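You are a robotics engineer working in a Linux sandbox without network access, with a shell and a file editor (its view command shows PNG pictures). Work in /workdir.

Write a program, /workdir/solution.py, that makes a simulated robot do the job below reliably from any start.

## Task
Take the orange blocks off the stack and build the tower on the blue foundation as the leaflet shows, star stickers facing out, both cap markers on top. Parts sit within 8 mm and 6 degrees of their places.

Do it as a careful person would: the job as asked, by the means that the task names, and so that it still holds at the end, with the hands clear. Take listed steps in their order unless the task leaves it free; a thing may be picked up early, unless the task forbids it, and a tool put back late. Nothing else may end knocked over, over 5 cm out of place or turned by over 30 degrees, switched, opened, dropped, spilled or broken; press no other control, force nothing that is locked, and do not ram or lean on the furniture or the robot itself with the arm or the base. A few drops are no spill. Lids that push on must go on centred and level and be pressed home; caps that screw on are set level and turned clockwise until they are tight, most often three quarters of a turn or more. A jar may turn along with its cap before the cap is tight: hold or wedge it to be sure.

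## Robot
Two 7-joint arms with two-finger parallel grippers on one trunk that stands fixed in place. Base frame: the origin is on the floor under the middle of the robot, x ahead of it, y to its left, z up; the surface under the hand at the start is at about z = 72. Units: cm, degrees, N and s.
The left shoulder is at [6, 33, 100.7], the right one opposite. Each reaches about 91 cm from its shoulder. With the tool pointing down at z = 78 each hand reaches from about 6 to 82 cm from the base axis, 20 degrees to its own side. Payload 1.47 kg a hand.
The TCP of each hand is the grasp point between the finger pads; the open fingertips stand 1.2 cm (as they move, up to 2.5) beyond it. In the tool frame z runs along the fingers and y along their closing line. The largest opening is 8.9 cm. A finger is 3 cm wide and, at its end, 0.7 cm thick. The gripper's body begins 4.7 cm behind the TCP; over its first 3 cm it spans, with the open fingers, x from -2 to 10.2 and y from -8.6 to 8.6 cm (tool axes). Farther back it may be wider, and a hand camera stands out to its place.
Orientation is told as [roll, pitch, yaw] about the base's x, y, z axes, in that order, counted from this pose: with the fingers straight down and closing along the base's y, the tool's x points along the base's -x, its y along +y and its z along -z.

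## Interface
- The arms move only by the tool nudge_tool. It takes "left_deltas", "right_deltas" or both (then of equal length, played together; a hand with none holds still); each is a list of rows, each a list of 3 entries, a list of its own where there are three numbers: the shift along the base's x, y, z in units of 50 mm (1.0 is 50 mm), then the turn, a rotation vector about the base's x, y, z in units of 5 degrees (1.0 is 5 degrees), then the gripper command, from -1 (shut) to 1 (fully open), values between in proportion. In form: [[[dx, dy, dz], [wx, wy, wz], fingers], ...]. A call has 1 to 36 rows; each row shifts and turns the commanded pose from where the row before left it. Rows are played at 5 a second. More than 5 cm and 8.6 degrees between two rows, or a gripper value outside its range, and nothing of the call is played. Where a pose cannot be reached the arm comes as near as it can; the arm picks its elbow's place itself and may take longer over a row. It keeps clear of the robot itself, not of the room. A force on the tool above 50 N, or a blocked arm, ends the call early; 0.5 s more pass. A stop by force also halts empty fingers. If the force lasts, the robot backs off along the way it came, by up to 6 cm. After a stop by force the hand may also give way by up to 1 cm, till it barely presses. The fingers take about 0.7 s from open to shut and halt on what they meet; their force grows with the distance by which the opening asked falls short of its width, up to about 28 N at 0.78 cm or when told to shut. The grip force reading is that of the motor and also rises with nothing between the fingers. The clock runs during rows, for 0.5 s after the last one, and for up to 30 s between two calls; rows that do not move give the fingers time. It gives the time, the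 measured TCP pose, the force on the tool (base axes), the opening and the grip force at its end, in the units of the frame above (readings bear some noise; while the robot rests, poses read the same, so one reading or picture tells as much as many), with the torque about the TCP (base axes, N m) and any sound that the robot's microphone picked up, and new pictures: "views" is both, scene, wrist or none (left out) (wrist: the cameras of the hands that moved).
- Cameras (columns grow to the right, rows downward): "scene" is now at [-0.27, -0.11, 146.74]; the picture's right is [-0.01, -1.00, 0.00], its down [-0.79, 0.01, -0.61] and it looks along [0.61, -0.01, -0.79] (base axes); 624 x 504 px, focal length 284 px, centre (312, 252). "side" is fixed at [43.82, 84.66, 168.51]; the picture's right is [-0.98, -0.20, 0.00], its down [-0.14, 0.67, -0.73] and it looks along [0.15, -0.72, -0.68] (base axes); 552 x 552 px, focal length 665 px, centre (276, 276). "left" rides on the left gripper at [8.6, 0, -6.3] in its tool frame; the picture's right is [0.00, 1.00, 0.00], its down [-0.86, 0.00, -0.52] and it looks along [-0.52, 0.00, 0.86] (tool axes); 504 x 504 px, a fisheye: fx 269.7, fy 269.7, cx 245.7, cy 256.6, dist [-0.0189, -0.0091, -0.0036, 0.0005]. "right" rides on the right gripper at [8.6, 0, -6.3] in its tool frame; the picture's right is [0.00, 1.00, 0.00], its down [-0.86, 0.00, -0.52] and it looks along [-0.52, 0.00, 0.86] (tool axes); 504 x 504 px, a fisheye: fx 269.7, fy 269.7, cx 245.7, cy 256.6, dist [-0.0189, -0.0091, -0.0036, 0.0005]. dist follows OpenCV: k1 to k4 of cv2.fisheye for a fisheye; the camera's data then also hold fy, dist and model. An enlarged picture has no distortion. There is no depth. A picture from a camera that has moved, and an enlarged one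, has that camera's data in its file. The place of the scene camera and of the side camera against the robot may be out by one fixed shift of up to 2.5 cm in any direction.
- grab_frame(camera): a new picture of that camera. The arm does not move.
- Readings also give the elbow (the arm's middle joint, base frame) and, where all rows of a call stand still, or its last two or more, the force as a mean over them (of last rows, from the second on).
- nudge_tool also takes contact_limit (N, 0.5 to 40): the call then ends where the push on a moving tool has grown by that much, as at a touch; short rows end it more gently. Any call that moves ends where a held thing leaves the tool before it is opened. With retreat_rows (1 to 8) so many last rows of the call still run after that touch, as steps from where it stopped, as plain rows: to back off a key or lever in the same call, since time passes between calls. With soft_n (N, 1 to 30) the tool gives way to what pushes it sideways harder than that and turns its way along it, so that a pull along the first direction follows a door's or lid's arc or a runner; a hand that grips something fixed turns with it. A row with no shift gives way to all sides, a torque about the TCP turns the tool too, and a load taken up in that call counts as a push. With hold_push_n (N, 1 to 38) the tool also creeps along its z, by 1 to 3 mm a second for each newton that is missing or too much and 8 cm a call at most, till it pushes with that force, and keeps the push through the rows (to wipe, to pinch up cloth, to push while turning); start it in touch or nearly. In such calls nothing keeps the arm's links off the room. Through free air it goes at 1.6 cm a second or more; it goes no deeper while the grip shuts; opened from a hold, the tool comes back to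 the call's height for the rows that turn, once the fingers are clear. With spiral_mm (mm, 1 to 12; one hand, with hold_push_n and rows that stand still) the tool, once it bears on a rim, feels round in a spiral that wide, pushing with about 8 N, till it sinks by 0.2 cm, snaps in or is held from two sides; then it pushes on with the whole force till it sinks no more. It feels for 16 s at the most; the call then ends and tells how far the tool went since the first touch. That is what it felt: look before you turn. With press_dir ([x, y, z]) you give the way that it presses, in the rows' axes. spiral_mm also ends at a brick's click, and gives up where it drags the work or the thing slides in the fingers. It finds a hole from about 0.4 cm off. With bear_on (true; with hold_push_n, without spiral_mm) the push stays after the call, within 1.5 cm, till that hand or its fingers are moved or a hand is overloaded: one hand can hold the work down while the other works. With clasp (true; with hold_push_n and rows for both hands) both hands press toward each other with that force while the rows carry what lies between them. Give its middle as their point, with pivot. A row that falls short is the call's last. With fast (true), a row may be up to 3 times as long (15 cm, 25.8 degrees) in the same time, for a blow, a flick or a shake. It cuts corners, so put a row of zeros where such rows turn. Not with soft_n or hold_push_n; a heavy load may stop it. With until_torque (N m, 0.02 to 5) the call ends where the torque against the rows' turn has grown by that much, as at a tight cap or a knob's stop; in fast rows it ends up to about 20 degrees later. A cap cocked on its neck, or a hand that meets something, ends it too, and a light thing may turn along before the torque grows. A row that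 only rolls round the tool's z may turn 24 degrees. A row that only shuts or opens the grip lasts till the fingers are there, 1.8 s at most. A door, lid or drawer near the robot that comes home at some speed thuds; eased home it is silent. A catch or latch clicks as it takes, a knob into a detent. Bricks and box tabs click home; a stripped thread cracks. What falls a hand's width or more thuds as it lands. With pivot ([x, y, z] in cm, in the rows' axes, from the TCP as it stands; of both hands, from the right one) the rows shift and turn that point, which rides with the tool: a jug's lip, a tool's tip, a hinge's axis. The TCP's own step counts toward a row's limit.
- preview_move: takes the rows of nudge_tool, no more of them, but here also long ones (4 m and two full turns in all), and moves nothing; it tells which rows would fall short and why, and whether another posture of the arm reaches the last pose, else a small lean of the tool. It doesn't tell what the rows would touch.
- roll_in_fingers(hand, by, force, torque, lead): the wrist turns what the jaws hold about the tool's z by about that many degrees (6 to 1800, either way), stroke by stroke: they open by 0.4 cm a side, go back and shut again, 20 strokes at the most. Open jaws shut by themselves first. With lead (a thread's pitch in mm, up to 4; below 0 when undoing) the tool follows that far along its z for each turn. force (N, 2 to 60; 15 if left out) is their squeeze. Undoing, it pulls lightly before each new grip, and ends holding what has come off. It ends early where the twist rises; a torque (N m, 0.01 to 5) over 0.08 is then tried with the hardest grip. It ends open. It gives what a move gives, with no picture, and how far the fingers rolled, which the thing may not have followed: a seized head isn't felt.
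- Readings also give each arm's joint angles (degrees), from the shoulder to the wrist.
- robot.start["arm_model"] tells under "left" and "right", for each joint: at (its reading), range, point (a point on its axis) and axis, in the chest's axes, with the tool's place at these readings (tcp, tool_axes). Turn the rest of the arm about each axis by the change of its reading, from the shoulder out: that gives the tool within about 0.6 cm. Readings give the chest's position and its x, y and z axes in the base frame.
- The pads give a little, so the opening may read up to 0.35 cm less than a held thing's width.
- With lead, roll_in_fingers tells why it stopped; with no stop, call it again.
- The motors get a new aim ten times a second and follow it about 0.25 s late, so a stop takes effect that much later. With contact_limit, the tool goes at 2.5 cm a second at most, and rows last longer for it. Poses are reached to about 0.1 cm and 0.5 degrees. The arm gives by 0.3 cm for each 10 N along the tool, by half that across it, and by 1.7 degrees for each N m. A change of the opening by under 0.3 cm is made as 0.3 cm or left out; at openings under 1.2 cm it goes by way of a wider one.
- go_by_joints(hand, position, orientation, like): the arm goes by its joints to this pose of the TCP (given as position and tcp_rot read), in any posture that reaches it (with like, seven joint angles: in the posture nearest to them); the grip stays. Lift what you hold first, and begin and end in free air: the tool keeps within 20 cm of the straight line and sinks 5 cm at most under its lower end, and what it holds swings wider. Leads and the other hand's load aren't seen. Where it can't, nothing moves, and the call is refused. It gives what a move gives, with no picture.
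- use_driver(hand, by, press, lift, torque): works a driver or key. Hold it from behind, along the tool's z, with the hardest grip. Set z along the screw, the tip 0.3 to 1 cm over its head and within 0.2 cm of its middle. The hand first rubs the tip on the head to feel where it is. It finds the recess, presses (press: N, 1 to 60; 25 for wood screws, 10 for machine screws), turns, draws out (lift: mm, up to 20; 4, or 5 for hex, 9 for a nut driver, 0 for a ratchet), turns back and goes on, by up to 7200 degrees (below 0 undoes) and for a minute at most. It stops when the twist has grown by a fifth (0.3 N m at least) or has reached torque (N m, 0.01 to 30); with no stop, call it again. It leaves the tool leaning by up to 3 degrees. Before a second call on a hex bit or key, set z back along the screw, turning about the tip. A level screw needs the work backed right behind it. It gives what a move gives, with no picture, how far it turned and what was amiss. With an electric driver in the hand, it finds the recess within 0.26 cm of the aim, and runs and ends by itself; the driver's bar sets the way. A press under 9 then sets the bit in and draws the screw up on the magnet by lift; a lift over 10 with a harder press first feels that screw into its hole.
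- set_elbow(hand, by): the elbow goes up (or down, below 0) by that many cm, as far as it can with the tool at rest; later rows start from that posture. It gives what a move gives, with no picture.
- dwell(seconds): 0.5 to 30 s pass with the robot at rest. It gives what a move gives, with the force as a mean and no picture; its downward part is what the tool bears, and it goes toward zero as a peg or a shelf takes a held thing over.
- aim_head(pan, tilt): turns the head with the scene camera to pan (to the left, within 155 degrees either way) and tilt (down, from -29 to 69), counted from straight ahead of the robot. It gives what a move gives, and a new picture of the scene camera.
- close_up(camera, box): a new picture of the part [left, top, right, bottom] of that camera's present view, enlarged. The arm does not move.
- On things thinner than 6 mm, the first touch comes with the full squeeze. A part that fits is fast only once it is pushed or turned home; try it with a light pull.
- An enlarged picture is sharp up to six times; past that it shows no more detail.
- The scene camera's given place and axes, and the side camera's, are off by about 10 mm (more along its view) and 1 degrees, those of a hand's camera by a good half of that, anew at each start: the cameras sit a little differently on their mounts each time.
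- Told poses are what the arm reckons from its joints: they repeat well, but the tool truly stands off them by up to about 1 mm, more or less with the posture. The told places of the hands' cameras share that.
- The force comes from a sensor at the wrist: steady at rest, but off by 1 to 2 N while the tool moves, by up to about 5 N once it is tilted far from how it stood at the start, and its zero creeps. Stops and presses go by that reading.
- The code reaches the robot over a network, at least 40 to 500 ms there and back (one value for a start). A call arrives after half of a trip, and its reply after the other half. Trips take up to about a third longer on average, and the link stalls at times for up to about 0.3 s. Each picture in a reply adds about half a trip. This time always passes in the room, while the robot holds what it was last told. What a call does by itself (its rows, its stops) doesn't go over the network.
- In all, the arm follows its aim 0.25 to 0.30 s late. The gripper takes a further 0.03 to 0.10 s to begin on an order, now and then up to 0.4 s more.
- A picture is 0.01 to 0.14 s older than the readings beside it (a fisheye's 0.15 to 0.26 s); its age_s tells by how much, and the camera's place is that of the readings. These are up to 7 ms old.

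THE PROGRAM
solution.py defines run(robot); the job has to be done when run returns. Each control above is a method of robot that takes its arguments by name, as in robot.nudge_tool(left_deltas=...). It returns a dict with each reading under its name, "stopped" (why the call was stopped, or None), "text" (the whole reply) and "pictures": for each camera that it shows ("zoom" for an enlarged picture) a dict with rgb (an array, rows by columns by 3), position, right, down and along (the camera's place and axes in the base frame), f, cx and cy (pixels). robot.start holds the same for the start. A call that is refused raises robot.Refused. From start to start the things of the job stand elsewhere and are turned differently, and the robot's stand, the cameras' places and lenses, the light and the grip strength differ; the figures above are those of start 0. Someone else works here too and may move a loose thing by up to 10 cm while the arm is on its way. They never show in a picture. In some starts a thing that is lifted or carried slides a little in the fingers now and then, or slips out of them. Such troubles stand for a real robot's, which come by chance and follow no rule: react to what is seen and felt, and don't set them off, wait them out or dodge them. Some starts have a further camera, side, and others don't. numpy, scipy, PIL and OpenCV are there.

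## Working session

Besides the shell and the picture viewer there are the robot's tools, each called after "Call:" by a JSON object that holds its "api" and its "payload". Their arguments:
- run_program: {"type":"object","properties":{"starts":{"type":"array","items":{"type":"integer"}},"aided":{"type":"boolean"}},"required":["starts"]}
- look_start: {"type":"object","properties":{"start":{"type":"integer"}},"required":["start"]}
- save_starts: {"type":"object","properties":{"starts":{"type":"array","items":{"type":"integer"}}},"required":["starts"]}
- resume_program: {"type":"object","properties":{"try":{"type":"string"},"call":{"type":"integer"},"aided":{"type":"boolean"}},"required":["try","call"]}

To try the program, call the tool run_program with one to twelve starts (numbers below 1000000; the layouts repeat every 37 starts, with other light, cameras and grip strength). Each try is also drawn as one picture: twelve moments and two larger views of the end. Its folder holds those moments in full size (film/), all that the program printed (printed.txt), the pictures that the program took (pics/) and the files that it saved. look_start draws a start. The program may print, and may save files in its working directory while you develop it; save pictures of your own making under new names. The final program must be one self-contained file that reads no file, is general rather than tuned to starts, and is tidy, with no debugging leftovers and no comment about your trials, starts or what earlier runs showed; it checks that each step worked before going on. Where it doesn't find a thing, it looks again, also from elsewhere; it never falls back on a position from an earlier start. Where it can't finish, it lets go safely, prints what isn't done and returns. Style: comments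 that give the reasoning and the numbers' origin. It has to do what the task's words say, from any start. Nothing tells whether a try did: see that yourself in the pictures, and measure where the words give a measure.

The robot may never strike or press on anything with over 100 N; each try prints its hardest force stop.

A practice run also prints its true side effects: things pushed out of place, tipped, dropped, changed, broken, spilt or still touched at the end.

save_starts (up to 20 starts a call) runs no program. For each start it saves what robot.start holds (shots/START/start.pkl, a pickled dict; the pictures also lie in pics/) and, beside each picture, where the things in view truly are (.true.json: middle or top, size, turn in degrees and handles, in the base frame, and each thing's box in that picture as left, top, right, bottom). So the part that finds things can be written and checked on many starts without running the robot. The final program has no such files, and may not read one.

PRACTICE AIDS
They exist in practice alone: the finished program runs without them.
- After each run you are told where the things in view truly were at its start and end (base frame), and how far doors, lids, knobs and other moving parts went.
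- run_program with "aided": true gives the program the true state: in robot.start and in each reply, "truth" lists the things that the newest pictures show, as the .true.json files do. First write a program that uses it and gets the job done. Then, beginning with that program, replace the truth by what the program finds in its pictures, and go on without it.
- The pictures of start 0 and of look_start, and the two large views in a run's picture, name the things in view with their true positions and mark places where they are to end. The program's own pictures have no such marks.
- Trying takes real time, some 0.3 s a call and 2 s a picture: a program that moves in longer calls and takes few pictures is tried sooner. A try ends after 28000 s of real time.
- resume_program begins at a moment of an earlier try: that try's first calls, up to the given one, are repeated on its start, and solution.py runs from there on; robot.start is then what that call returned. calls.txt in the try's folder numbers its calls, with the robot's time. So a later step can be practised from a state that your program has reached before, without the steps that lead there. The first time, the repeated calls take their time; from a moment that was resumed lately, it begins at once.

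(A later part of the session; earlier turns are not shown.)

```bash
cd /workdir && cat src/10_head.py
```

```text
"""Builds the leaflet's block tower on the blue foundation.

The blocks are wider than the jaws open, so each is carried by one stud, and each cap by one wall.
Everything is found with the two hand cameras, by fitting the known shapes to the pictures.
Units are cm and degrees; a pose is a 4 x 4 matrix in the base frame.
"""
import contextlib
import itertools

import cv2
import numpy as np
from scipy import ndimage
from scipy.spatial.transform import Rotation

# Sizes of the kit. A part's frame lies in the middle of its underside, x along its length.
PITCH = 10.3                     # from stud to stud
STUD_HEIGHT = 2.5
STUD_WIDTH = 5.3                 # near its foot, where the pads take it
CAP_WALL = 0.8
BODY = {'block': (20.3, 10.1, 10.2), 'cap': (8.6, 8.6, 9.4),
        'foundation': (43.7, 23.0, 3.0), 'stack': (43.7, 33.4, 3.0)}
STUD_GRID = {'block': (2, 1), 'cap': (0, 0), 'foundation': (4, 2), 'stack': (4, 3)}
LEAFLET = (19.3, 42.0, 26.5)     # an easel: depth, width, height; its print faces its -x ...
LEAFLET_LEAN = 30.0              # ... and leans back by this much
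PLATE, LAYER = BODY['foundation'][2], BODY['block'][2]
TABLE = 72.0                     # as the task gives it; the cameras refine it

HANDS = ('left', 'right')
DOWN = np.diag([-1.0, 1.0, -1.0])    # the tool's axes at roll = pitch = yaw = 0


class Trouble(Exception):
    """A step did not go as planned; the hand is free again and the step may be tried anew."""


class GiveUp(Exception):
    """The job cannot be finished."""


# ---------------------------------------------------------------- poses

def pose(rotation=np.eye(3), position=(0, 0, 0)):
    T = np.eye(4)
    T[:3, :3], T[:3, 3] = rotation, position
    return T


def turn(vector):
    """The rotation matrix of a rotation vector in degrees."""
    return Rotation.from_rotvec(np.asarray(vector, float), degrees=True).as_matrix()


def turn_vector(matrix):
    return Rotation.from_matrix(matrix).as_rotvec(degrees=True)


def upright(x, y, z, yaw=0.0):
    return pose(turn([0, 0, yaw]), (x, y, z))


def yaw_of(T):
    return np.degrees(np.arctan2(T[1, 0], T[0, 0]))


def tilt_of(T):
    return np.degrees(np.arccos(np.clip(T[2, 2], -1, 1)))


def inverse(T):
    return np.linalg.inv(T)


def apply(T, points):
    """Points (n x 3) through one pose or a stack of poses."""
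    return np.asarray(points) @ np.swapaxes(T[..., :3, :3], -1, -2) + T[..., None, :3, 3]


def shifted(T, offset):
    out = np.array(T, float)
    out[..., :3, 3] += offset
    return out


def raised(T, height):
    return shifted(T, (0, 0, height))


def difference(A, B):
    """The distance and the angle between two poses."""
    return np.linalg.norm(A[:3, 3] - B[:3, 3]), np.linalg.norm(turn_vector(A[:3, :3] @ B[:3, :3].T))


def between(A, B, share):
    spin = turn_vector(B[:3, :3] @ A[:3, :3].T)
    return pose(turn(share * spin) @ A[:3, :3], A[:3, 3] + share * (B[:3, 3] - A[:3, 3]))


def grid(*axes):
    return np.array(list(itertools.product(*axes)), float).reshape(-1, len(axes))


def wrap(angle, period=360.0):
    return (angle + period / 2) % period - period / 2


# ---------------------------------------------------------------- the things on the table

class Part:
    """A block, cap, plate or the leaflet. A starred block has its sticker on its -y side."""

    def __init__(self, kind, T, starred=False, plate=None):
        self.kind, self.T, self.starred = kind, T, starred
        self.plate = plate           # the plate that it stands on and would move with
        self.handled = False         # whether it has left the place where it stood at first

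    def studs(self):
        """The middles of the studs' feet, in the part's frame."""
        nx, ny = STUD_GRID[self.kind]
        return grid((np.arange(nx) - (nx - 1) / 2) * PITCH, (np.arange(ny) - (ny - 1) / 2) * PITCH,
                    [BODY[self.kind][2]])

    def boxes(self):
        """The solid as boxes in the part's frame: middles and half sizes, the body first."""
        if self.kind == 'leaflet':
            depth, width, height = LEAFLET
            tops = height * np.arange(1, 7) / 6      # the easel as a staircase that encloses it
            back = (tops - tops[0]) * np.tan(np.radians(LEAFLET_LEAN))
            half = np.c_[(depth - back) / 2, np.full(6, width / 2), tops / 2]
            return np.c_[back / 2, np.zeros(6), tops / 2], half
        size = np.array(BODY[self.kind])
        studs = self.studs() + (0, 0, STUD_HEIGHT / 2)
        stud = np.array([STUD_WIDTH, STUD_WIDTH, STUD_HEIGHT]) / 2
        return np.vstack([size * (0, 0, 0.5), studs]), np.vstack([size / 2] + [stud] * len(studs))

    def middle(self):
        return apply(self.T, [(0, 0, BODY[self.kind][2] / 2)])[0]

    def skin(self):
        """Points on the underside and round the top, closer together than a stud is wide."""
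        length, width, height = BODY[self.kind]
        xs = np.linspace(-length / 2, length / 2, int(length / 4) + 2)
        ys = np.linspace(-width / 2, width / 2, int(width / 4) + 2)
        return np.vstack([grid(xs, ys, [0]), grid(xs[[0, -1]], ys[[0, -1]], [height / 2, height])])


class Obstacles:
    """Parts as upright prisms that reach down to the table: nothing is ever passed from below."""

    def __init__(self, parts, table, walls):
        self.table, self.walls = table, walls        # the walls' x ahead and y to the right
        rows = []
        for part in parts:
            middles, halves = part.boxes()
            R = part.T[:3, :3]
            level = R[:, np.argmin(abs(R[2, :2]))]            # an axis of the part that lies level
            along = level[:2] / np.linalg.norm(level[:2])
            axes = np.array([[*along, 0], [-along[1], along[0], 0], [0, 0, 1]])
            middles, halves = apply(part.T, middles), halves @ abs(axes @ R).T
            rows += [(*m[:2], *along, *h[:2], m[2] + h[2]) for m, h in zip(middles, halves)]
        self.prisms = np.array(rows, np.float32).reshape(-1, 7)
        self.top = self.prisms[:, 6].max(initial=table)

    def lift_needed(self, points, radii):
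        """How far each set of balls (... x n x 3) must rise to be clear; below 0 where it is clear."""
        points, radii = points.astype(np.float32), np.asarray(radii, np.float32)
        need = self.table + radii - points[..., 2]
        for x, y, cos, sin, half_x, half_y, top in self.prisms:
            dx, dy = points[..., 0] - x, points[..., 1] - y
            out_x = np.maximum(abs(dx * cos + dy * sin) - half_x, 0)
            out_y = np.maximum(abs(dy * cos - dx * sin) - half_y, 0)
            inside = radii ** 2 - out_x ** 2 - out_y ** 2
            need = np.maximum(need, np.where(inside > 0, top + np.sqrt(abs(inside)) - points[..., 2], -99))
        walled = (points[..., 0] + radii > self.walls[0]) | (points[..., 1] - radii < self.walls[1])
        return np.where(walled, 99, need).max(-1)


class World:
    """What is known of the things on the table."""

    def __init__(self):
        self.table = TABLE
        self.parts = []
        self.foundation = self.stack = None

    def obstacles(self, skip=None):
        if not self.parts:           # nothing is known yet, but nothing of the kit is higher than the leaflet
            return Obstacles([], self.table + LEAFLET[2] + 1, (88, -90))
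        # The walls lie beyond everything that stands on the table, and beyond the robot's own elbow room.
        corners = np.vstack([apply(part.T, grid(*np.transpose([middle - half, middle + half])))
                             for part in self.parts for middle, half in [[box[0] for box in part.boxes()]]])
        walls = (max(corners[:, 0].max() + 2, 88), min(corners[:, 1].min() - 2, -68))
        return Obstacles([part for part in self.parts if part is not skip], self.table, walls)

    def move(self, part, T):
        """Puts a part at a new pose, along with all that stands on it."""
        change = T @ inverse(part.T)
        for other in self.parts:
            if other is part or other.plate is part:
                other.T = change @ other.T

    def covered(self, part):
        studs = apply(part.T, part.studs())
        return any(other is not part and other.kind in ('block', 'cap') and
                   (abs(apply(inverse(other.T), studs)) < (*np.array(BODY[other.kind][:2]) / 2, 4)).all(1).any()
                   for other in self.parts)
```

```bash
cd /workdir && cat src/20_motion.py src/22_joints.py src/25_arm.py
```

```text
# ---------------------------------------------------------------- reach and free paths

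def fingertip(gap):
    """How far the fingertips stand beyond the TCP: 1.2 cm when open, 2.5 cm when shut, on an arc."""
    return np.interp(gap, [0, 3, 5.3, 7.1, 8.9], [2.5, 2.4, 2.1, 1.75, 1.2])


def body_points(gap):
    """Points on the hull of the hand in the tool frame, taken from pictures of it; the fingers are left out."""
    return np.vstack([grid([-1, 1], [-gap / 2 - 4.1, gap / 2 + 4.1], [-5.6]),       # knuckles
                      grid([-2.1, 2.1], [-4.8, 0, 4.8], [-4.7]),                    # body
                      grid([-2.9, 2.9], [-4.8, 0, 4.8], [-10]),
                      grid([-3.6, 3.6], [-4.5, 0, 4.5], [-14, -18, -22, -27]),      # flange and last link
                      grid([-5.3], [-2.2, 2.2], [-7.8, -11.4]),                     # the box on its back
                      grid([7.5, 10.2], [-1.4, 1.4], [-6.2, -9.5])])                # camera


def finger_points(gap):
    return grid([-1.5, 1.5], [-gap / 2 - 1.1, 0, gap / 2 + 1.1], [fingertip(gap), -2])


def hand_points(gap):
    return np.vstack([body_points(gap), finger_points(gap)])


def to_coordinates(T):
    """A tool pose as x, y, z, yaw and the two parts of its lean; a carried part stays level as yaw runs."""
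    M = T[:3, :3] @ DOWN
    quaternion = Rotation.from_matrix(M).as_quat()
    yaw = wrap(2 * np.degrees(np.arctan2(quaternion[2], quaternion[3])))
    return np.r_[T[:3, 3], yaw, turn_vector(turn([0, 0, -yaw]) @ M)[:2]]


def to_poses(coordinates):
    c = np.atleast_2d(coordinates)
    zero = np.zeros(len(c))
    T = np.tile(np.eye(4), (len(c), 1, 1))
    T[:, :3, :3] = turn(np.c_[zero, zero, c[:, 3]]) @ turn(np.c_[c[:, 4:], zero]) @ DOWN
    T[:, :3, 3] = c[:, :3]
    return T


# Weights that make cm and degrees comparable: a row may take 5 cm or 8.6 degrees.
EFFORT = np.array([1, 1, 1, 0.5, 0.5, 0.5])


def measured(path):
    """The length of a path of coordinates, and a function that gives its points at any distances along it."""
    run = np.r_[0, np.cumsum(np.linalg.norm(np.diff(path, axis=0) * EFFORT, axis=1) + 1e-6)]
    return run[-1], lambda distance: np.stack([np.interp(distance, run, column) for column in path.T], 1)


def along(path):
    """Poses about 2.5 cm apart along a path of coordinates."""
    length, at = measured(path)
    return to_poses(at(np.linspace(0, length, int(length / 2.5) + 2)))


class Reach:
    """What one arm can reach, from the link lengths in robot.start['arm_model']."""
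    SPARE = 0.6          # cm kept from the full stretch
    NEAREST = 22.0       # cm from shoulder to wrist, below which the arm folds onto itself
    TRUNK = 36.0         # nearer than this x, a carried block could swing against the robot's trunk
    ROLL_GAP = 18.0      # the last joint stops 5 degrees short of camera-to-shoulder; the rest is for the elbow's swing

    def __init__(self, start, hand):
        self.joints = Joints(start, hand)
        self.shoulder, elbow, wrist = self.joints.points[[1, 3, 5]]
        tool_z, tcp = self.joints.tool[:3, 2], self.joints.tool[:3, 3]
        self.upper, self.fore = np.linalg.norm(elbow - self.shoulder), np.linalg.norm(wrist - elbow)
        self.behind = (tcp - wrist) @ tool_z                 # the wrist lies this far behind the TCP ...
        self.aside = np.linalg.norm(tcp - wrist - self.behind * tool_z)    # ... and this far off its axis

    def wrist(self, T):
        """The wrist's place nearest the shoulder, and its bearing round the tool's z from the camera."""
        on_axis = T[..., :3, 3] - self.behind * T[..., :3, 2]
        x, y = (np.sum((self.shoulder - on_axis) * T[..., :3, k], -1) for k in (0, 1))
        roll = np.arctan2(y, x)
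        side = np.cos(roll)[..., None] * T[..., :3, 0] + np.sin(roll)[..., None] * T[..., :3, 1]
        return on_axis + self.aside * side, np.degrees(roll)

    def spare(self, T):
        """The stretch left at each pose, in cm; below 0 where it is out of reach."""
        wrist, roll = self.wrist(T)
        distance = np.linalg.norm(wrist - self.shoulder, axis=-1)
        spare = self.upper + self.fore - self.SPARE - distance
        return np.where((distance > self.NEAREST) & (abs(roll) > self.ROLL_GAP), spare, -99)

    def balls(self, T, points, margin):
        """Balls round the given tool points and along the forearm, with the elbow up."""
        wrist = self.wrist(T)[0]
        line = wrist - self.shoulder
        distance = np.linalg.norm(line, axis=-1, keepdims=True)
        line = line / distance
        up = np.array([0, 0, 1.0]) - line * line[..., 2:]
        up /= np.linalg.norm(up, axis=-1, keepdims=True)
        along = (self.upper ** 2 - self.fore ** 2 + distance ** 2) / (2 * distance)
        elbow = self.shoulder + along * line + np.sqrt(np.maximum(self.upper ** 2 - along ** 2, 0)) * up
        # The elbow swings as it likes, so only half of its height over the line is counted on.
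        elbow = (elbow + self.shoulder + along * line) / 2
        forearm = np.stack([wrist + share * (elbow - wrist) for share in (0, 0.2, 0.4, 0.6, 0.8)], -2)
        radii = np.r_[np.zeros(len(points)), np.full(5, 6.0)] + margin
        return np.concatenate([apply(T, points), forearm], -2), radii

    def clear(self, T, points, obstacles, margin):
        return obstacles.lift_needed(*self.balls(T, points, margin)) <= 0

    def perch(self, T, obstacles):
        """A pose over T, or nearer the shoulder, that is high enough to be left or reached by the joints.

        Such a move may sink by 5 cm, and the fingertips stand 2.5 cm lower still.
        """
        T = raised(T, max(obstacles.top + 9 - T[2, 3], 0))
        outward = np.r_[T[:2, 3] - self.shoulder[:2], 0]
        radius = np.linalg.norm(outward)
        poses = shifted([T] * 20, np.outer(np.linspace(min(radius, 62), 30, 20) / radius - 1, outward))
        return poses[np.argmax(self.spare(poses) > 2)]

    def routes(self, start, goal, points, obstacles, margin, headroom):
        """Free paths between two poses as rows of coordinates, the plainest first.

        After the straight line come ways that are straight or bent over the ground, and as low as they can be:
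        the height follows what has to be passed, plus as much of the headroom as the arm can reach.
        """
        a, b = to_coordinates(start), to_coordinates(goal)
        short = wrap(b[3] - a[3])
        line = np.array([a, np.r_[b[:3], a[3] + short, b[4:]]])
        if (self.spare(along(line)) >= -0.2).all() and self.clear(along(line), points, obstacles, margin + 1).all():
            yield line
        inward = self.shoulder[:2] - (a[:2] + b[:2]) / 2
        inward /= np.linalg.norm(inward)
        timings = ((0, 1), (0.25, 0.75), (0, 0.5), (0.5, 1))          # when along the way the hand turns
        for bend, spin, (begin, end) in itertools.product((0, 8, 16, 26, -10), (short, short - 360 * np.sign(short)), timings):
            step = np.r_[b[:2] - a[:2], 0, spin, b[4:] - a[4:]]
            s = np.linspace(0, 1, int((np.linalg.norm(step * EFFORT) + 2 * abs(bend)) / 1.5) + 3)
            path = a + np.outer(s, step)
            path[:, 3:] = a[3:] + np.outer(np.clip((s - begin) / (end - begin), 0, 1), step[3:])
            path[:, :2] += np.outer(np.sin(np.pi * s) * bend, inward)
            path[:, 0] = np.maximum(path[:, 0], min(a[0], b[0], self.TRUNK))
            path[:, 2] = min(a[2], b[2])
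            path = self._with_heights(path, a[2], b[2], points, obstacles, margin, headroom)
            if path is not None:
                yield path

    def route(self, angles, start, goal, points, obstacles, margin, headroom):
        """The first free path that the arm can follow with ease from this posture, else the best one, or None."""
        best, most = None, -0.1
        for path in itertools.islice(self.routes(start, goal, points, obstacles, margin, headroom), 12):
            room = self.joints.room(angles[None], along(path), obstacles)[0]
            if room > most:
                best, most = path, room
            if most > 0.5:
                break
        return best

    def _with_heights(self, path, first, last, points, obstacles, margin, headroom):
        T = to_poses(path)
        if (abs(self.wrist(T)[1]) < self.ROLL_GAP).any():
            return None
        need = path[:, 2] + obstacles.lift_needed(*self.balls(T, points, margin))
        need = ndimage.maximum_filter1d(need, 3)          # covers what lies between two samples
        need[[0, -1]] = np.maximum(need[[0, -1]], (first - headroom, last - headroom))
        # Rise once and sink once, with no dips between.
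        hull = np.minimum(np.maximum.accumulate(need), np.maximum.accumulate(need[::-1])[::-1])
        for extra in np.linspace(headroom, 0, 4):
            height = hull + extra
            if extra == headroom:                         # with reach to spare, ramps replace the steps
                distance = abs(np.subtract.outer(*[np.arange(len(path))] * 2))
                height = np.maximum(height, (height - 3.0 * distance).max(1))
            height = np.maximum(height, min(first, last))
            out = np.vstack([path[:1], path, path[-1:]])
            out[:, 2] = np.r_[first, max(height[0], first), height[1:-1], max(height[-1], last), last]
            T = to_poses(out[1:-1])
            if (self.spare(T) >= -0.2).all() and self.clear(T, points, obstacles, margin - 0.3).all():
                return out
        return None


def timed(path, speed):
    """The path cut into calls of at most 34 rows, which speed up and slow down gently and ease round corners."""
    length, at = measured(path)
    gain = 1.0           # cm per row per row: 0.25 m/s^2, far too little to swing a block in the fingers
    for calls in itertools.count(1):
        pieces = []
        for begin, end in itertools.pairwise(np.linspace(0, length, calls + 1)):
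            s = np.linspace(begin, end, int((end - begin) / 0.25) + 3)
            kink = np.linalg.norm((at(s - 1.5) + at(s + 1.5) - 2 * at(s)) * EFFORT, axis=1)
            limit = np.minimum(speed, 2.0 / (kink + 1e-6))
            limit[[0, -1]] = min(speed, 0.3)
            v = np.sqrt((limit ** 2 + 2 * gain * abs(s[:, None] - s)).min(1))
            clock = np.r_[0, np.cumsum(2 * np.diff(s) / (v[1:] + v[:-1]))]
            pieces.append(at(np.interp(np.linspace(0, clock[-1], int(clock[-1]) + 2), clock, s)))
        if max(map(len, pieces)) <= 35:
            return [to_poses(piece) for piece in pieces]



class Joints:
    """An arm's joints, from robot.start['arm_model'], to foresee what posture a path will leave it in.

    The arm follows rows with the least joint motion, so its posture depends on the whole way it has come.
    """

    def __init__(self, start, hand):
        model = start['arm_model'][hand]
        chest = pose(np.array(start['chest axes']).T, start['chest position'])
        self.rest, self.range = np.array(model['at']), np.array(model['range'])
        self.points = apply(chest, model['point'])
        self.axes = np.array(model['axis']) @ chest[:3, :3].T
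        self.axes /= np.linalg.norm(self.axes, axis=1, keepdims=True)
        self.tool = chest @ pose(Rotation.from_matrix(np.array(model['tool_axes']).T).as_matrix(), model['tcp'])
        self.twists = np.zeros((7, 4, 4))
        self.twists[:, :3, :3] = np.cross(np.eye(3), self.axes[:, None])
        self.twists[:, :3, 3] = np.cross(self.points, self.axes)

    def forward(self, angles):
        """The tool's pose, and each joint's point and axis, for one set of angles or a stack of them."""
        change = np.radians(angles - self.rest)[..., None, None]
        links = np.eye(4) + np.sin(change) * self.twists + (1 - np.cos(change)) * (self.twists @ self.twists)
        for k in range(1, 7):
            links[..., k, :, :] = links[..., k - 1, :, :] @ links[..., k, :, :]
        points = (links[..., :3, :3] @ self.points[..., None])[..., 0] + links[..., :3, 3]
        return links[..., 6, :, :] @ self.tool, points, (links[..., :3, :3] @ self.axes[..., None])[..., 0]

    def toward(self, angles, goals, free=np.ones(7)):
        """One step of least joint motion (in metres and radians, as the arm weighs them) for a stack of postures."""
        T, points, axes = self.forward(angles)
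        miss = np.c_[(goals[..., :3, 3] - T[:, :3, 3]) / 100,
                     np.radians(turn_vector(goals[..., :3, :3] @ T[:, :3, :3].swapaxes(1, 2)))]
        effect = np.concatenate([np.cross(axes, T[:, None, :3, 3] - points) / 100, axes], -1) * free[:, None]
        step = np.degrees(effect @ np.linalg.solve(effect.swapaxes(1, 2) @ effect + 1e-5 * np.eye(6), miss[..., None]))[..., 0]
        return angles + step / np.maximum(abs(step).max(1, keepdims=True) / 20, 1)

    def postures(self, T, swings):
        """Postures that reach a pose with the elbow up, swung aside by each of these angles of the third joint."""
        x, y = (T[:3, 3] - 20 * T[:3, 2] - self.points[0])[:2]           # about where the wrist is
        heading, mirror = np.degrees(np.arctan2(y, x)), np.sign(self.axes[0, 2])
        roll = wrap(heading - to_coordinates(T)[3] + 180)
        angles = np.array([(mirror * heading, 10, swing, 100, 0, 70, mirror * roll) for swing in swings])
        for _ in range(20):
            angles = self.toward(angles, T, np.array([1, 1, 0, 1, 1, 1, 1.0]))
        return wrap(angles)

    def balls(self, angles):
        """Balls round the elbow, forearm and wrist. The housings stand out 10 cm along their joints' axes."""
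        _, points, axes = self.forward(angles)
        elbow, wrist = points[..., 3, :], points[..., 5, :]
        tube = wrist + np.sum((elbow - wrist) * axes[..., 4, :], -1, keepdims=True) * axes[..., 4, :]
        balls = [wrist + share * (end - wrist) for end in (elbow, tube) for share in (0.2, 0.4, 0.6, 0.8)]
        balls += [point + side * axes[..., joint, :] for side in (-4, 4)
                  for point, joint in ((elbow, 3), (0.75 * elbow + 0.25 * wrist, 3), (wrist, 5), (0.8 * wrist + 0.2 * tube, 5))]
        return np.stack(balls, -2), np.full(len(balls), 6.0)

    def clear_between(self, first, last, obstacles):
        """Whether the hand and the links pass clear of things as all joints turn evenly between two postures."""
        angles = np.linspace(first, last, 25)
        hand = apply(self.forward(angles)[0], hand_points(OPEN))
        return max(obstacles.lift_needed(hand, 1.5).max(), obstacles.lift_needed(*self.balls(angles)).max()) < 0

    def room(self, starts, poses, obstacles):
        """How freely the arm gets along closely spaced poses from each posture: 1 is ample, below 0 it fails."""
        angles = [starts]
        for T in poses:
            angles.append(self.toward(self.toward(angles[-1], T), T))
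        angles = np.array(angles[1:])
        ends = np.minimum(angles - self.range[:, 0], self.range[:, 1] - angles).min((0, 2))
        miss = np.linalg.norm(self.forward(angles)[0][..., :3, 3] - poses[:, None, :3, 3], axis=-1).max(0)
        whirl = abs(np.diff(angles[..., ::2], axis=0)).max((0, 2))     # large near a singular posture
        clearance = -obstacles.lift_needed(*self.balls(angles)).max(0)
        return np.min([(ends - 3) / 15, (0.8 - miss) / 0.5, (20 - whirl) / 10, clearance / 4, np.ones(len(ends))], 0)

    def posture(self, poses, obstacles):
        """The best posture from which to go along these poses, and its room."""
        swings = np.arange(-60, 61, 15)
        starts = self.postures(poses[0], swings)
        room = self.room(starts, poses, obstacles)
        best = np.argmax(room - abs(swings) / 300)
        return starts[best], room[best]


# ---------------------------------------------------------------- moving an arm

OPEN = 8.9                       # the largest opening of the jaws
BRISK, STEADY, SLOW = 4.0, 3.0, 0.8      # cm per row: empty, carrying, and close to things


class Arm:
    """One arm, with its latest readings."""

    def __init__(self, robot, hand):
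        self.robot, self.hand, self.reach = robot, hand, Reach(robot.start, hand)
        self.note(robot.start)
        self.aim = self.T            # the commanded pose, from which the next rows count
        self.opening = OPEN          # the commanded opening
        self.load = self.held = None     # the part in the fingers, and its pose in the tool frame

    def note(self, reply):
        tilt = Rotation.from_euler('xyz', reply[f'{self.hand}_tcp_rot'], degrees=True).as_matrix()
        self.T = pose(tilt @ DOWN, reply[f'{self.hand}_position'])
        self.gap = reply[f'{self.hand}_finger_gap']
        self.force = np.array(reply[f'{self.hand}_contact_force'])
        self.angles = np.array(reply[f'{self.hand}_joint angles'], float)

    def holding(self):
        return self.opening == 0 and self.gap > CAP_WALL / 2

    def settle(self, aim):
        """The tool scatters round its aim by 0.1 cm and 0.5 degrees; only a clear miss is taken over in full."""
        distance, angle = difference(aim, self.T)
        self.aim = between(aim, self.T, 1.0 if distance > 0.5 or angle > 2 else 0.25)

    def play(self, poses, **options):
        """One call through the given poses. Returns why it was stopped, or None."""
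        poses = [self.aim, *poses]
        fingers = float(np.clip(2 * self.opening / OPEN - 1, -1, 1))
        rows = [[((B[:3, 3] - A[:3, 3]) / 5).tolist(), (turn_vector(B[:3, :3] @ A[:3, :3].T) / 5).tolist(), fingers]
                for A, B in itertools.pairwise(poses)]
        reply = self.robot.nudge_tool(**{f'{self.hand}_deltas': rows}, **options)
        self.note(reply)
        aim = poses[-1]
        if reply['stopped']:         # the command then stays where the tool got to on its way
            passed = [between(A, B, share) for A, B in itertools.pairwise(poses) for share in np.linspace(0, 1, 9)]
            aim = min(passed, key=lambda P: np.dot(difference(P, self.T), (1, 0.3)))
        self.settle(aim)
        return reply['stopped']

    def through(self, poses):
        """One call through free air."""
        stopped = self.play(poses)
        if stopped:
            raise Trouble(f'the {self.hand} arm was stopped: {stopped}')
        distance, angle = difference(self.T, poses[-1])
        if distance > 1.5 or angle > 4:
            raise Trouble(f'the {self.hand} arm fell short by {distance:.1f} cm and {angle:.0f} degrees')

    def follow(self, path, speed):
        for piece in timed(path, speed):
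            self.through(piece[1:])

    def swing(self, angles):
        """Goes by the joints to a posture. Returns whether it got there."""
        goal = self.reach.joints.forward(angles)[0]
        try:
            reply = self.robot.go_by_joints(
                hand=self.hand, position=goal[:3, 3].tolist(), like=angles.tolist(),
                orientation=Rotation.from_matrix(goal[:3, :3] @ DOWN).as_euler('xyz', degrees=True).tolist())
        except self.robot.Refused:
            return False
        self.note(reply)
        self.settle(goal)
        return not reply['stopped']

    def legs(self, goals, step):
        """Poses along straight legs from the commanded pose through the goals."""
        poses = []
        for A, B in itertools.pairwise([self.aim, *goals]):
            count = int(max(np.multiply(difference(A, B), (1, 0.5))) / step) + 1
            poses += [between(A, B, k / count) for k in range(1, count + 1)]
        return poses if len(poses) <= 36 else self.legs(goals, 1.2 * step)

    def feel(self, goals, force):
        """Goes through nearby poses and stops at a touch of that force. Returns why it stopped, or None."""
        return self.play(self.legs(goals, 0.45), contact_limit=force)     # guarded rows go 0.5 cm at most

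    def glide(self, goals, speed=SLOW):
        """Goes through nearby poses in free air."""
        self.through(self.legs(goals, speed))

    def jaws(self, opening):
        self.opening = opening
        self.play([self.aim] * 2)    # the first row lasts till the fingers are there, the second lets them settle
```

```bash
cd /workdir && cat src/30_view.py src/32_fit.py src/34_search.py
```

```text
# ---------------------------------------------------------------- pictures

# What a pixel shows. PALE is a dull orange, as under a highlight; BLIND is the robot itself or the lens's rim.
OTHER, ORANGE, BLUE, PURPLE, RED, DARK, PALE, BLIND = range(8)
COLOUR = {'block': ORANGE, 'cap': PURPLE, 'foundation': BLUE, 'stack': RED, 'leaflet': OTHER}


def classify(rgb):
    """The colour class of each pixel. Wood has the blocks' hue but at most two thirds of their saturation."""
    hue, saturation, value = cv2.split(cv2.cvtColor(cv2.blur(rgb, (3, 3)), cv2.COLOR_RGB2HSV))
    vivid = saturation > 0.93 - (value - 40) * 0.0018         # a dark pixel needs more, as wood too is richer in the shade
    return np.select([(hue > 195) & (hue < 242) & (saturation > 0.35) & (value > 24),
                      (hue >= 242) & (hue < 330) & (saturation > 0.35) & (value > 16),
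                      value < 32,
                      (hue > 17) & (hue < 45) & vivid,
                      ((hue <= 17) | (hue > 345)) & (saturation > 0.45),
                      (hue > 17) & (hue < 28) & (saturation > 0.3) & (value > 150)],
                     [BLUE, PURPLE, DARK, ORANGE, RED, PALE], OTHER).astype(np.uint8)


def hand_boxes(gap):
    """Boxes round the fingers, their links, the gripper's body and the wrist, in the tool frame."""
    spans = [((-2.4, 2.4), (-5.4, 5.4), (-12, -4.3)), ((-5.5, 10.5), (-5, 5), (-30, -9))]
    for side in (-1, 1):
        spans += [((-1.8, 1.8), side * (gap / 2 + np.array([-0.2, 1.6])), (-3.5, fingertip(gap) + 0.3)),
                  ((-1.8, 1.8), side * (gap / 2 + np.array([-0.6, 3.4])), (-7, -2.0))]
    spans = np.array(spans)
    return spans.mean(2), abs(np.diff(spans)[..., 0]) / 2


def enter(T, boxes, origin, rays):
    """How far each ray goes till it enters one of the boxes (middles, half sizes) at pose T; infinite if it misses."""
    middles, halves = boxes
    origin, rays = (origin - T[:3, 3]) @ T[:3, :3], np.float32(rays @ T[:3, :3])
    line, size = middles[0] - origin, np.linalg.norm(abs(middles - middles[0]) + halves, axis=1).max()
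    toward = np.maximum(rays @ line, 0) ** 2 > line @ line - size ** 2
    aimed = rays[toward, None] + np.float32(1e-9)
    middle, half = np.float32(middles - origin) / aimed, np.float32(halves) / abs(aimed)
    near, far = (middle - half).max(2), (middle + half).min(2)
    distance = np.full(len(rays), np.inf)
    distance[toward] = np.where((near < far) & (near > 0), near, np.inf).min(1)
    return distance


def cast(parts, origin, rays):
    """How far each ray goes till it meets one of the parts, and that part's colour."""
    distances = np.array([np.full(len(rays), np.inf)] + [enter(part.T, part.boxes(), origin, rays) for part in parts])
    return distances.min(0), np.array([OTHER] + [COLOUR[part.kind] for part in parts])[distances.argmin(0)]


class Camera:
    """A hand's fisheye camera: its lens, and how it sits on its mount."""

    def __init__(self, picture):
        self.focal, self.centre = np.float32([picture['f'], picture['fy']]), np.float32([picture['cx'], picture['cy']])
        self.angles = np.linspace(0, 1.4, 200)                # radians off the axis ...
        self.radii = self.angles * np.polyval([*picture['dist'][::-1], 1], self.angles ** 2)     # ... and in the picture
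        self.size = picture['rgb'].shape[1::-1]
        # Maps of a whole picture are worked out for every other row and column only.
        self.coarse = self.rays(grid(*(np.arange(0.5, n, 2) for n in self.size[::-1]))[:, ::-1])
        self.mount = np.eye(4)       # from the told place to the true one

    def rays(self, pixels):
        flat = (pixels - self.centre) / self.focal
        radius = np.linalg.norm(flat, axis=-1, keepdims=True) + 1e-9
        angle = np.interp(radius, self.radii, self.angles)
        return np.concatenate([flat / radius * np.sin(angle), np.cos(angle)], -1)

    def pixels(self, points):
        aside = np.hypot(points[..., 0], points[..., 1]) + 1e-9
        radius = np.interp(np.arctan2(aside, points[..., 2]), self.angles, self.radii)
        return points[..., :2] * (radius / aside)[..., None] * self.focal + self.centre

    def filled(self, values):
        """A map of the whole picture from values for the coarse rays."""
        return cv2.resize(np.float32(values).reshape(self.size[1] // 2, -1), self.size, interpolation=cv2.INTER_NEAREST)

    def index(self, pixels):
        """Rows and columns of pixels; those off the picture become its blind corner."""
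        columns, rows = np.moveaxis(np.int32(pixels + 0.5), -1, 0)
        inside = (columns > 0) & (rows > 0) & (columns < self.size[0]) & (rows < self.size[1])
        return rows * inside, columns * inside


class View:
    """One picture of a hand camera, with the camera's pose (x right, y down, z along its view)."""
    FIELD = np.radians(62)           # the lens's black rim begins this far off its axis

    def __init__(self, picture, camera, arm, other):
        self.camera = camera
        axes = Rotation.from_matrix(np.transpose([picture[axis] for axis in ('right', 'down', 'along')]))
        self.T = pose(axes.as_matrix(), picture['position']) @ camera.mount
        self.rgb = np.float32(picture['rgb'])
        self.smooth = cv2.GaussianBlur(self.rgb, (0, 0), 0.9)
        self.grain = np.median(np.linalg.norm(np.diff(self.smooth, axis=0), axis=2))      # the slope on a plain surface
        self.classes = classify(self.rgb)
        links, radii = other.reach.joints.balls(other.angles)
        hidden = camera.coarse[:, 2] < np.cos(self.FIELD)
        for T, boxes in ((arm.T, hand_boxes(arm.gap)), (other.T, hand_boxes(other.gap)),
                         (np.eye(4), (links, np.outer(radii, [0.8] * 3)))):
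            hidden |= np.isfinite(enter(T, boxes, self.T[:3, 3], camera.coarse @ self.T[:3, :3].T))
        self.classes[camera.filled(hidden) > 0] = BLIND

    def project(self, points):
        return self.camera.pixels((points - self.T[:3, 3]) @ self.T[:3, :3])

    def classes_at(self, pixels):
        return self.classes[self.camera.index(pixels)]


# ---------------------------------------------------------------- fitting the known shapes to pictures

STICKER_END, STICKER_WRAP = 1.2, 1.75    # the sticker stops this short of a block's ends, and laps over its top
STUD_TOP = 4.85
SHADING = 0.3                            # the trust in an edge that shows by its shading alone
EDGE = np.dtype([('point', float, 3), ('along', float, 3), ('faces', float, (2, 3)), ('radius', float),
                 ('colour', int), ('trust', float), ('tag', int)])


def box_edges(middle, half, radius, corner, colour, trust, tag=0):
    """Points 1 cm apart on a box's edges, up to its round corners. Each lies on the axis of the edge's rounding."""
    rows = []
    for axis, signs in itertools.product(range(3), grid([-1, 1], [-1, 1])):
        along, faces = np.eye(3)[axis], np.delete(np.eye(3), axis, 0) * signs[:, None]
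        reach = max(half[axis] - corner, 0)
        rows += [(middle + faces.sum(0) * (np.array(half) - radius) + along * s, along, faces, radius, colour, trust, tag + (2 if axis == 2 else int(faces[1, 2] < 0)))
                 for s in np.linspace(-reach, reach, int(2 * reach) + 2)]
    return np.array(rows, EDGE)


def upper(edges):
    return edges[edges['faces'][:, 1, 2] > 0]


def drawn(edges):
    """The edges round a box's top as lines on its surface, which show from any side."""
    lines = upper(edges)
    lines['faces'][:, 1] = lines['faces'][:, 0]
    return lines


def edges_of(kind, starred):
    half, colour = np.array(BODY[kind]) / 2, COLOUR[kind]
    middle = half * (0, 0, 1)
    if kind in ('block', 'cap'):
        edges = box_edges(middle, half, 0.4 if kind == 'block' else 0.6, 0.9, colour, 1.0)
    else:                            # a plate's sides are black, so its colour ends all round its top
        edges = drawn(box_edges(middle, half - (0.08, 0.08, 0), 0.0, 2.0, colour, 1.0))
    if kind == 'cap':                # its mouth shows only as a shadow's edge
        mouth = box_edges(middle, half - (CAP_WALL, CAP_WALL, 0), 0.0, 0.7, OTHER, 1.0, 30)
        edges = np.concatenate([edges, drawn(mouth)])
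    if starred:                      # on the sticker's side the orange ends where the sticker laps over the top
        lap = drawn(box_edges(middle, half - (STICKER_END, STICKER_WRAP, 0), 0.0, 0.5, colour, 0.7, 20))
        edges = np.concatenate([edges[(edges['faces'][:, :, 1] >= 0).all(1)], lap[lap['faces'][:, 0, 1] < 0]])
    stud = np.array([STUD_TOP, STUD_TOP, STUD_HEIGHT]) / 2
    return np.concatenate([edges] + [upper(box_edges(foot + stud * (0, 0, 1), stud, 0.4, 1.1, colour, 0.7, 10))
                                     for foot in Part(kind, None).studs()])


EDGES = {(kind, starred): edges_of(kind, starred) for kind in BODY for starred in (False, True)}
MARK = np.dtype([('point', float, 3), ('radius', float), ('normal', float, 3), ('pixel_size', float), ('trust', float), ('hoped', float),
                 ('tag', int), ('pixel', float, 2), ('alike', bool), ('offset', float), ('peak', float)])


def outline(view, part, parts):
    """The edges of a part that show in a view: each with its pixel, its outward way there, and what lies behind it."""
    edges = EDGES[part.kind, part.starred]
    origin = apply(inverse(part.T), [view.T[:3, 3]])[0]
    out = np.cross(edges['along'], edges['point'] - origin)
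    out /= np.linalg.norm(out, axis=1, keepdims=True) + 1e-9
    facing = np.einsum('nk,nfk->nf', out, edges['faces'])
    out *= np.sign(facing.sum(1, keepdims=True))
    points = apply(part.T, edges['point'] + out * edges['radius'][:, None])
    pixels = view.project(points)
    shown = (facing.prod(1) > 0) & ((edges['radius'] > 0) | (origin[2] > edges['point'][:, 2] + 1))
    shown &= view.classes_at(pixels) != BLIND
    edges, points, pixels, out = edges[shown], points[shown], pixels[shown], out[shown] @ part.T[:3, :3].T
    rays = points + 0.35 * out - view.T[:3, 3]                # rays that pass just outside the edges
    distance = np.linalg.norm(rays, axis=1)
    reached, behind = cast(parts, view.T[:3, 3], rays / distance[:, None])
    tangent = view.project(points + 0.05 * edges['along'] @ part.T[:3, :3].T) - pixels
    across = tangent[:, ::-1] * (1, -1) / (np.linalg.norm(tangent, axis=1, keepdims=True) + 1e-9)
    across *= np.sign(np.sum(across * (view.project(points + 0.05 * out) - pixels), 1, keepdims=True))
    alike = np.where(edges['radius'] > 0, behind == edges['colour'], edges['colour'] == OTHER)
    shown = (reached > distance - 1.0) & ~(alike & (edges['faces'][:, 1, 2] < 0))     # a joint between layers hardly shows
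    return edges[shown], pixels[shown], across[shown], distance[shown], alike[shown]


def measure(view, part, parts, reach):
    """Looks for a part's edges in a view, within reach (cm) of where they should be.

    An edge is the steepest change of colour where the part's colour ends. Before something of the same colour
    only the shading changes, which is trusted less. Each find is a plane through the camera that touches the edge.
    """
    edges, pixels, across, distance, alike = outline(view, part, parts)
    if not len(edges):
        return np.zeros(0, MARK)
    pixel_size = distance / view.camera.focal[0]
    step = np.maximum(reach / pixel_size / 10, 0.7)
    steps = np.arange(-15, 16)
    line = pixels[:, None] + (step[:, None] * steps)[..., None] * across[:, None]
    classes = view.classes_at(line)
    profile = cv2.remap(view.smooth, np.float32(line), None, cv2.INTER_LINEAR)
    slope = np.linalg.norm(np.gradient(profile, axis=1), axis=2)
    own = classes == edges['colour'][:, None]
    foreign = ~own & (classes != BLIND) & ((classes != PALE) | (edges['colour'][:, None] != ORANGE))
    side = np.array([0, 1, 1, 1, 0, 0, 0, 0, 0, 0, 0]) / 3
    ends = ndimage.correlate1d(1.0 * own, side, 1) * ndimage.correlate1d(1.0 * foreign, side[::-1], 1) > 0.6
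    trust = np.where(ends & ~alike[:, None], 1, SHADING)
    peaks = (slope == ndimage.maximum_filter1d(slope, 3, 1)) & (slope > (1 + 2 * view.grain) * np.sqrt(step[:, None])) & (abs(steps) <= 10)
    peaks &= ~ndimage.maximum_filter1d(classes == BLIND, 5, 1)
    strength = peaks * np.sqrt(slope) * trust * (1 - 0.005 * steps ** 2)
    best = np.clip(strength.argmax(1), 1, len(steps) - 2)
    before, peak, after = np.take_along_axis(slope, best[:, None] + (-1, 0, 1), 1).T
    offset = step * (steps[best] + np.clip((before - after) / (2 * (before - 2 * peak + after) - 1e-6), -0.5, 0.5))
    found = pixels + offset[:, None] * across
    rays = view.camera.rays(found)
    normal = np.cross(rays, edges['along'] @ part.T[:3, :3].T @ view.T[:3, :3])
    normal *= np.sign(np.sum(normal * (view.camera.rays(found + across) - rays), 1, keepdims=True))
    marks = np.zeros(len(edges), MARK)
    marks['point'], marks['radius'], marks['pixel_size'] = edges['point'], edges['radius'], pixel_size
    marks['normal'] = normal / (np.linalg.norm(normal, axis=1, keepdims=True) + 1e-9)
    marks['hoped'] = edges['trust'] * np.where(alike, SHADING, 1)
    marks['trust'] = edges['trust'] * (trust * peaks)[np.arange(len(best)), best]
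    marks['tag'], marks['pixel'], marks['alike'], marks['offset'], marks['peak'] = edges['tag'], found, alike, offset, peak
    return marks


def misses(view, part, marks):
    """By how much (cm) the part stands out beyond each found edge, and the edge's point and normal in the room."""
    points, normals = apply(part.T, marks['point']), marks['normal'] @ view.T[:3, :3].T
    return np.sum((points - view.T[:3, 3]) * normals, 1) + marks['radius'], points, normals


class Freedom:
    """Leave for some parts or views to move, by about these cm and degrees along and about the axes of a frame.

    Without a frame each moves in its own, as all views of one camera do when it sits off on its mount.
    """

    def __init__(self, things, spread, frame=None):
        self.things, self.spread, self.frame = things, np.array(spread, float), frame
        self.amount = np.zeros(6)    # in units of the spread

    def motion(self):
        change = self.amount * self.spread
        return pose(turn(change[3:]), change[:3])

    def effect(self, thing):
        """The shift and turn about the room's origin that one unit of each amount gives the thing."""
        frame = thing.T if self.frame is None else self.frame
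        axes = frame[:3, :3]
        effect = np.block([[axes, np.cross(frame[:3, 3], axes.T).T], [np.zeros((3, 3)), axes]])
        return effect * self.spread * np.repeat([1, np.pi / 180], 3)


def adjust(pairs, parts, freedoms, reaches):
    """Uses the freedoms to lay the fitted parts' edges on those in the views, looking less far round each time."""
    first = {thing: thing.T for freedom in freedoms for thing in freedom.things}
    for reach in reaches:
        found = [(view, part, measure(view, part, parts, reach)) for view, part in pairs]
        for _ in range(3):
            effects = {thing: np.hstack([freedom.effect(thing) if thing in freedom.things else np.zeros((6, 6))
                                         for freedom in freedoms]) for thing in {*itertools.chain(*pairs)}}
            matrix, pull = np.eye(6 * len(freedoms)), -np.concatenate([freedom.amount for freedom in freedoms])
            for view, part, marks in found:
                miss, points, normals = misses(view, part, marks)
                # Neighbouring finds err together, so each counts as if it were good to a pixel and a millimetre only.
                noise = marks['pixel_size'] + 0.1
                weight = (marks['trust'] / noise) ** 2 / (1 + (miss / (marks['pixel_size'] + reach / 5)) ** 2) ** 2
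                slopes, effect = np.c_[normals, np.cross(points, normals)], effects[part] - effects[view]
                matrix += effect.T @ (slopes.T * weight @ slopes) @ effect
                pull -= effect.T @ (slopes.T @ (weight * miss))
            for freedom, change in zip(freedoms, np.linalg.solve(matrix, pull).reshape(-1, 6)):
                freedom.amount += change
            for thing, T in first.items():
                for freedom in freedoms:
                    if thing in freedom.things:
                        frame = T if freedom.frame is None else freedom.frame
                        T = frame @ freedom.motion() @ inverse(frame) @ T
                thing.T = T
    return found


def agreement(found, parts):
    """The share of these parts' edges that were found where they now lie, and how much edge was looked for."""
    got = hoped = 0.0
    for view, part, marks in found:
        if part in parts:
            got += marks['trust'] @ (abs(misses(view, part, marks)[0]) < 0.12 + marks['pixel_size'])
            hoped += marks['hoped'].sum()
    return got / (hoped + 1e-9), hoped


# ---------------------------------------------------------------- finding a thing that may be anywhere

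# The leaflet's coloured pictures: colour, middle (to the left and up the page) and half size.
PRINT = ((BLUE, 15.1, 19.3, 2.8, 0.8), (ORANGE, 4.9, 20.2, 3.2, 1.0), (ORANGE, -5.8, 21.1, 2.8, 0.9),
         (ORANGE, -15.3, 20.6, 3.0, 1.0), (ORANGE, 14.9, 8.6, 1.2, 0.9), (ORANGE, -5.4, 5.8, 3.0, 1.6),
         (ORANGE, -15.5, 6.5, 3.5, 1.5))
PATCH = np.dtype([('point', np.float32, 3), ('area', np.float32, 3), ('colour', int)])    # area: along the normal


def surface(parts, spacing):
    """Small coloured patches all over the outside of some parts, in the frame of the first."""
    if parts[0].kind == 'leaflet':
        page = upright(-LEAFLET[0] / 2, 0, 0) @ pose(turn([0, LEAFLET_LEAN, 0]))
        return np.array([(apply(page, [(0, y + u * wide, up + v * high)])[0], -page[:3, 0] * wide * high / 2, colour)
                         for colour, y, up, wide, high in PRINT for u, v in grid([-0.9, -0.3, 0.3, 0.9], [-0.7, 0.7])], PATCH)
    rows, frames = [], [inverse(parts[0].T) @ part.T for part in parts]
    for part, T in zip(parts, frames):
        for (number, (middle, half)), axis, sign in itertools.product(enumerate(zip(*part.boxes())), range(3), (-1, 1)):
            if number or part.kind in GRIPS or (axis, sign) == (2, 1):       # a plate's sides are black
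                normal = sign * np.eye(3)[axis]
                counts = np.where(normal, 1, np.ceil(2 * half / spacing)).astype(int)
                points = middle + half * (normal + grid(*[(np.arange(n) + 0.5) * 2 / n - 1 for n in counts]))
                sticker = part.starred & (points[:, 1] < STICKER_WRAP - BODY['block'][1] / 2) & (normal[2] >= 0) & \
                    (abs(points[:, 0]) < BODY['block'][0] / 2 - STICKER_END)
                area = T[:3, :3] @ normal * np.prod(np.delete(2 * half / counts, axis))
                rows += [(point, area, colour) for point, colour in zip(apply(T, points), np.where(sticker, DARK, COLOUR[part.kind]))]
    patches = np.array(rows, PATCH)
    outside = patches['point'] + 0.5 * patches['area'] / np.linalg.norm(patches['area'], axis=1, keepdims=True)
    for part, T in zip(parts, frames):
        middles, halves = part.boxes()
        free = ~(abs(apply(inverse(T), outside)[:, None] - middles) < halves + 0.2).all(2).any(1)
        patches, outside = patches[free], outside[free]
    return patches


class Evidence:
    """What some views show beyond the parts that are already accounted for."""
    # Classes that tell neither for nor against a colour: deep shade, highlights, and the red plate's glow.
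    SILENT = {ORANGE: (RED, PALE), BLUE: (DARK,), PURPLE: (DARK,), RED: (ORANGE, PALE), DARK: (OTHER, RED)}

    def __init__(self, views, parts):
        self.views, self.depths, self.gains = views, [], []
        for view in views:
            depth, known = map(view.camera.filled, cast(parts, view.T[:3, 3], view.camera.coarse @ view.T[:3, :3].T))
            gain = np.zeros((*depth.shape, BLIND), np.float32)
            for colour, silent in self.SILENT.items():
                explained = cv2.dilate(np.uint8(known == colour), np.ones((3, 3))) > 0
                gain[..., colour] = np.where(view.classes == colour, 1.0 - explained, np.isin(view.classes, silent) - 1.0)
            self.depths.append(np.where(view.classes == BLIND, 0, depth))
            self.gains.append(gain)

    def weigh(self, patches, poses):
        """For a shape at each of the poses: pixels that it would explain less those against it, and all that it fills."""
        gain, filled = np.zeros((2, len(poses)))
        for view, depth, gains in zip(self.views, self.depths, self.gains):
            for some in np.array_split(np.arange(len(poses)), len(poses) * len(patches) // 100000 + 1):
                seen = np.float32(inverse(view.T) @ poses[some])
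                points = apply(seen, patches['point'])
                facing = -np.einsum('hnk,hnk->hn', points, patches['area'] @ seen[:, :3, :3].swapaxes(1, 2))
                which, patch = np.nonzero(facing > 0)
                points = points[which, patch]
                distance = np.sqrt(np.einsum('nk,nk->n', points, points))
                rows, columns = view.camera.index(view.camera.pixels(points))
                area = facing[which, patch] * view.camera.focal.prod() / distance ** 3 * (distance < depth[rows, columns] + 0.5)
                gain[some] += np.bincount(which, area * gains[rows, columns, patches['colour'][patch]], len(some))
                filled[some] += np.bincount(which, area, len(some))
        return gain, filled


def scattered(poses, centre, spread, random):
    """The poses, each shifted and turned about its own centre point by about these cm and degrees in the room's axes."""
    noise = random.normal(size=(len(poses), 6)) * spread
    out, middle = np.array(poses), apply(poses, [centre])[:, 0]
    out[:, :3, :3] = turn(noise[:, 3:]) @ out[:, :3, :3]
    out[:, :3, 3] = middle + noise[:, :3] - out[:, :3, :3] @ centre
    return out


def evolve(merit, seeds, centre, spread, random):
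    """The best pose near the seeds: the best few are varied again and again, each time a little less."""
    poses, merits = seeds, merit(seeds)
    for scale in np.geomspace(1, 0.06, 12):
        best = np.argsort(-merits)[:30]
        new = scattered(np.repeat(poses[best], 10, 0), centre, scale * np.array(spread), random)
        poses, merits = np.concatenate([poses[best], new]), np.r_[merits[best], merit(new)]
    return poses[merits.argmax()]
```

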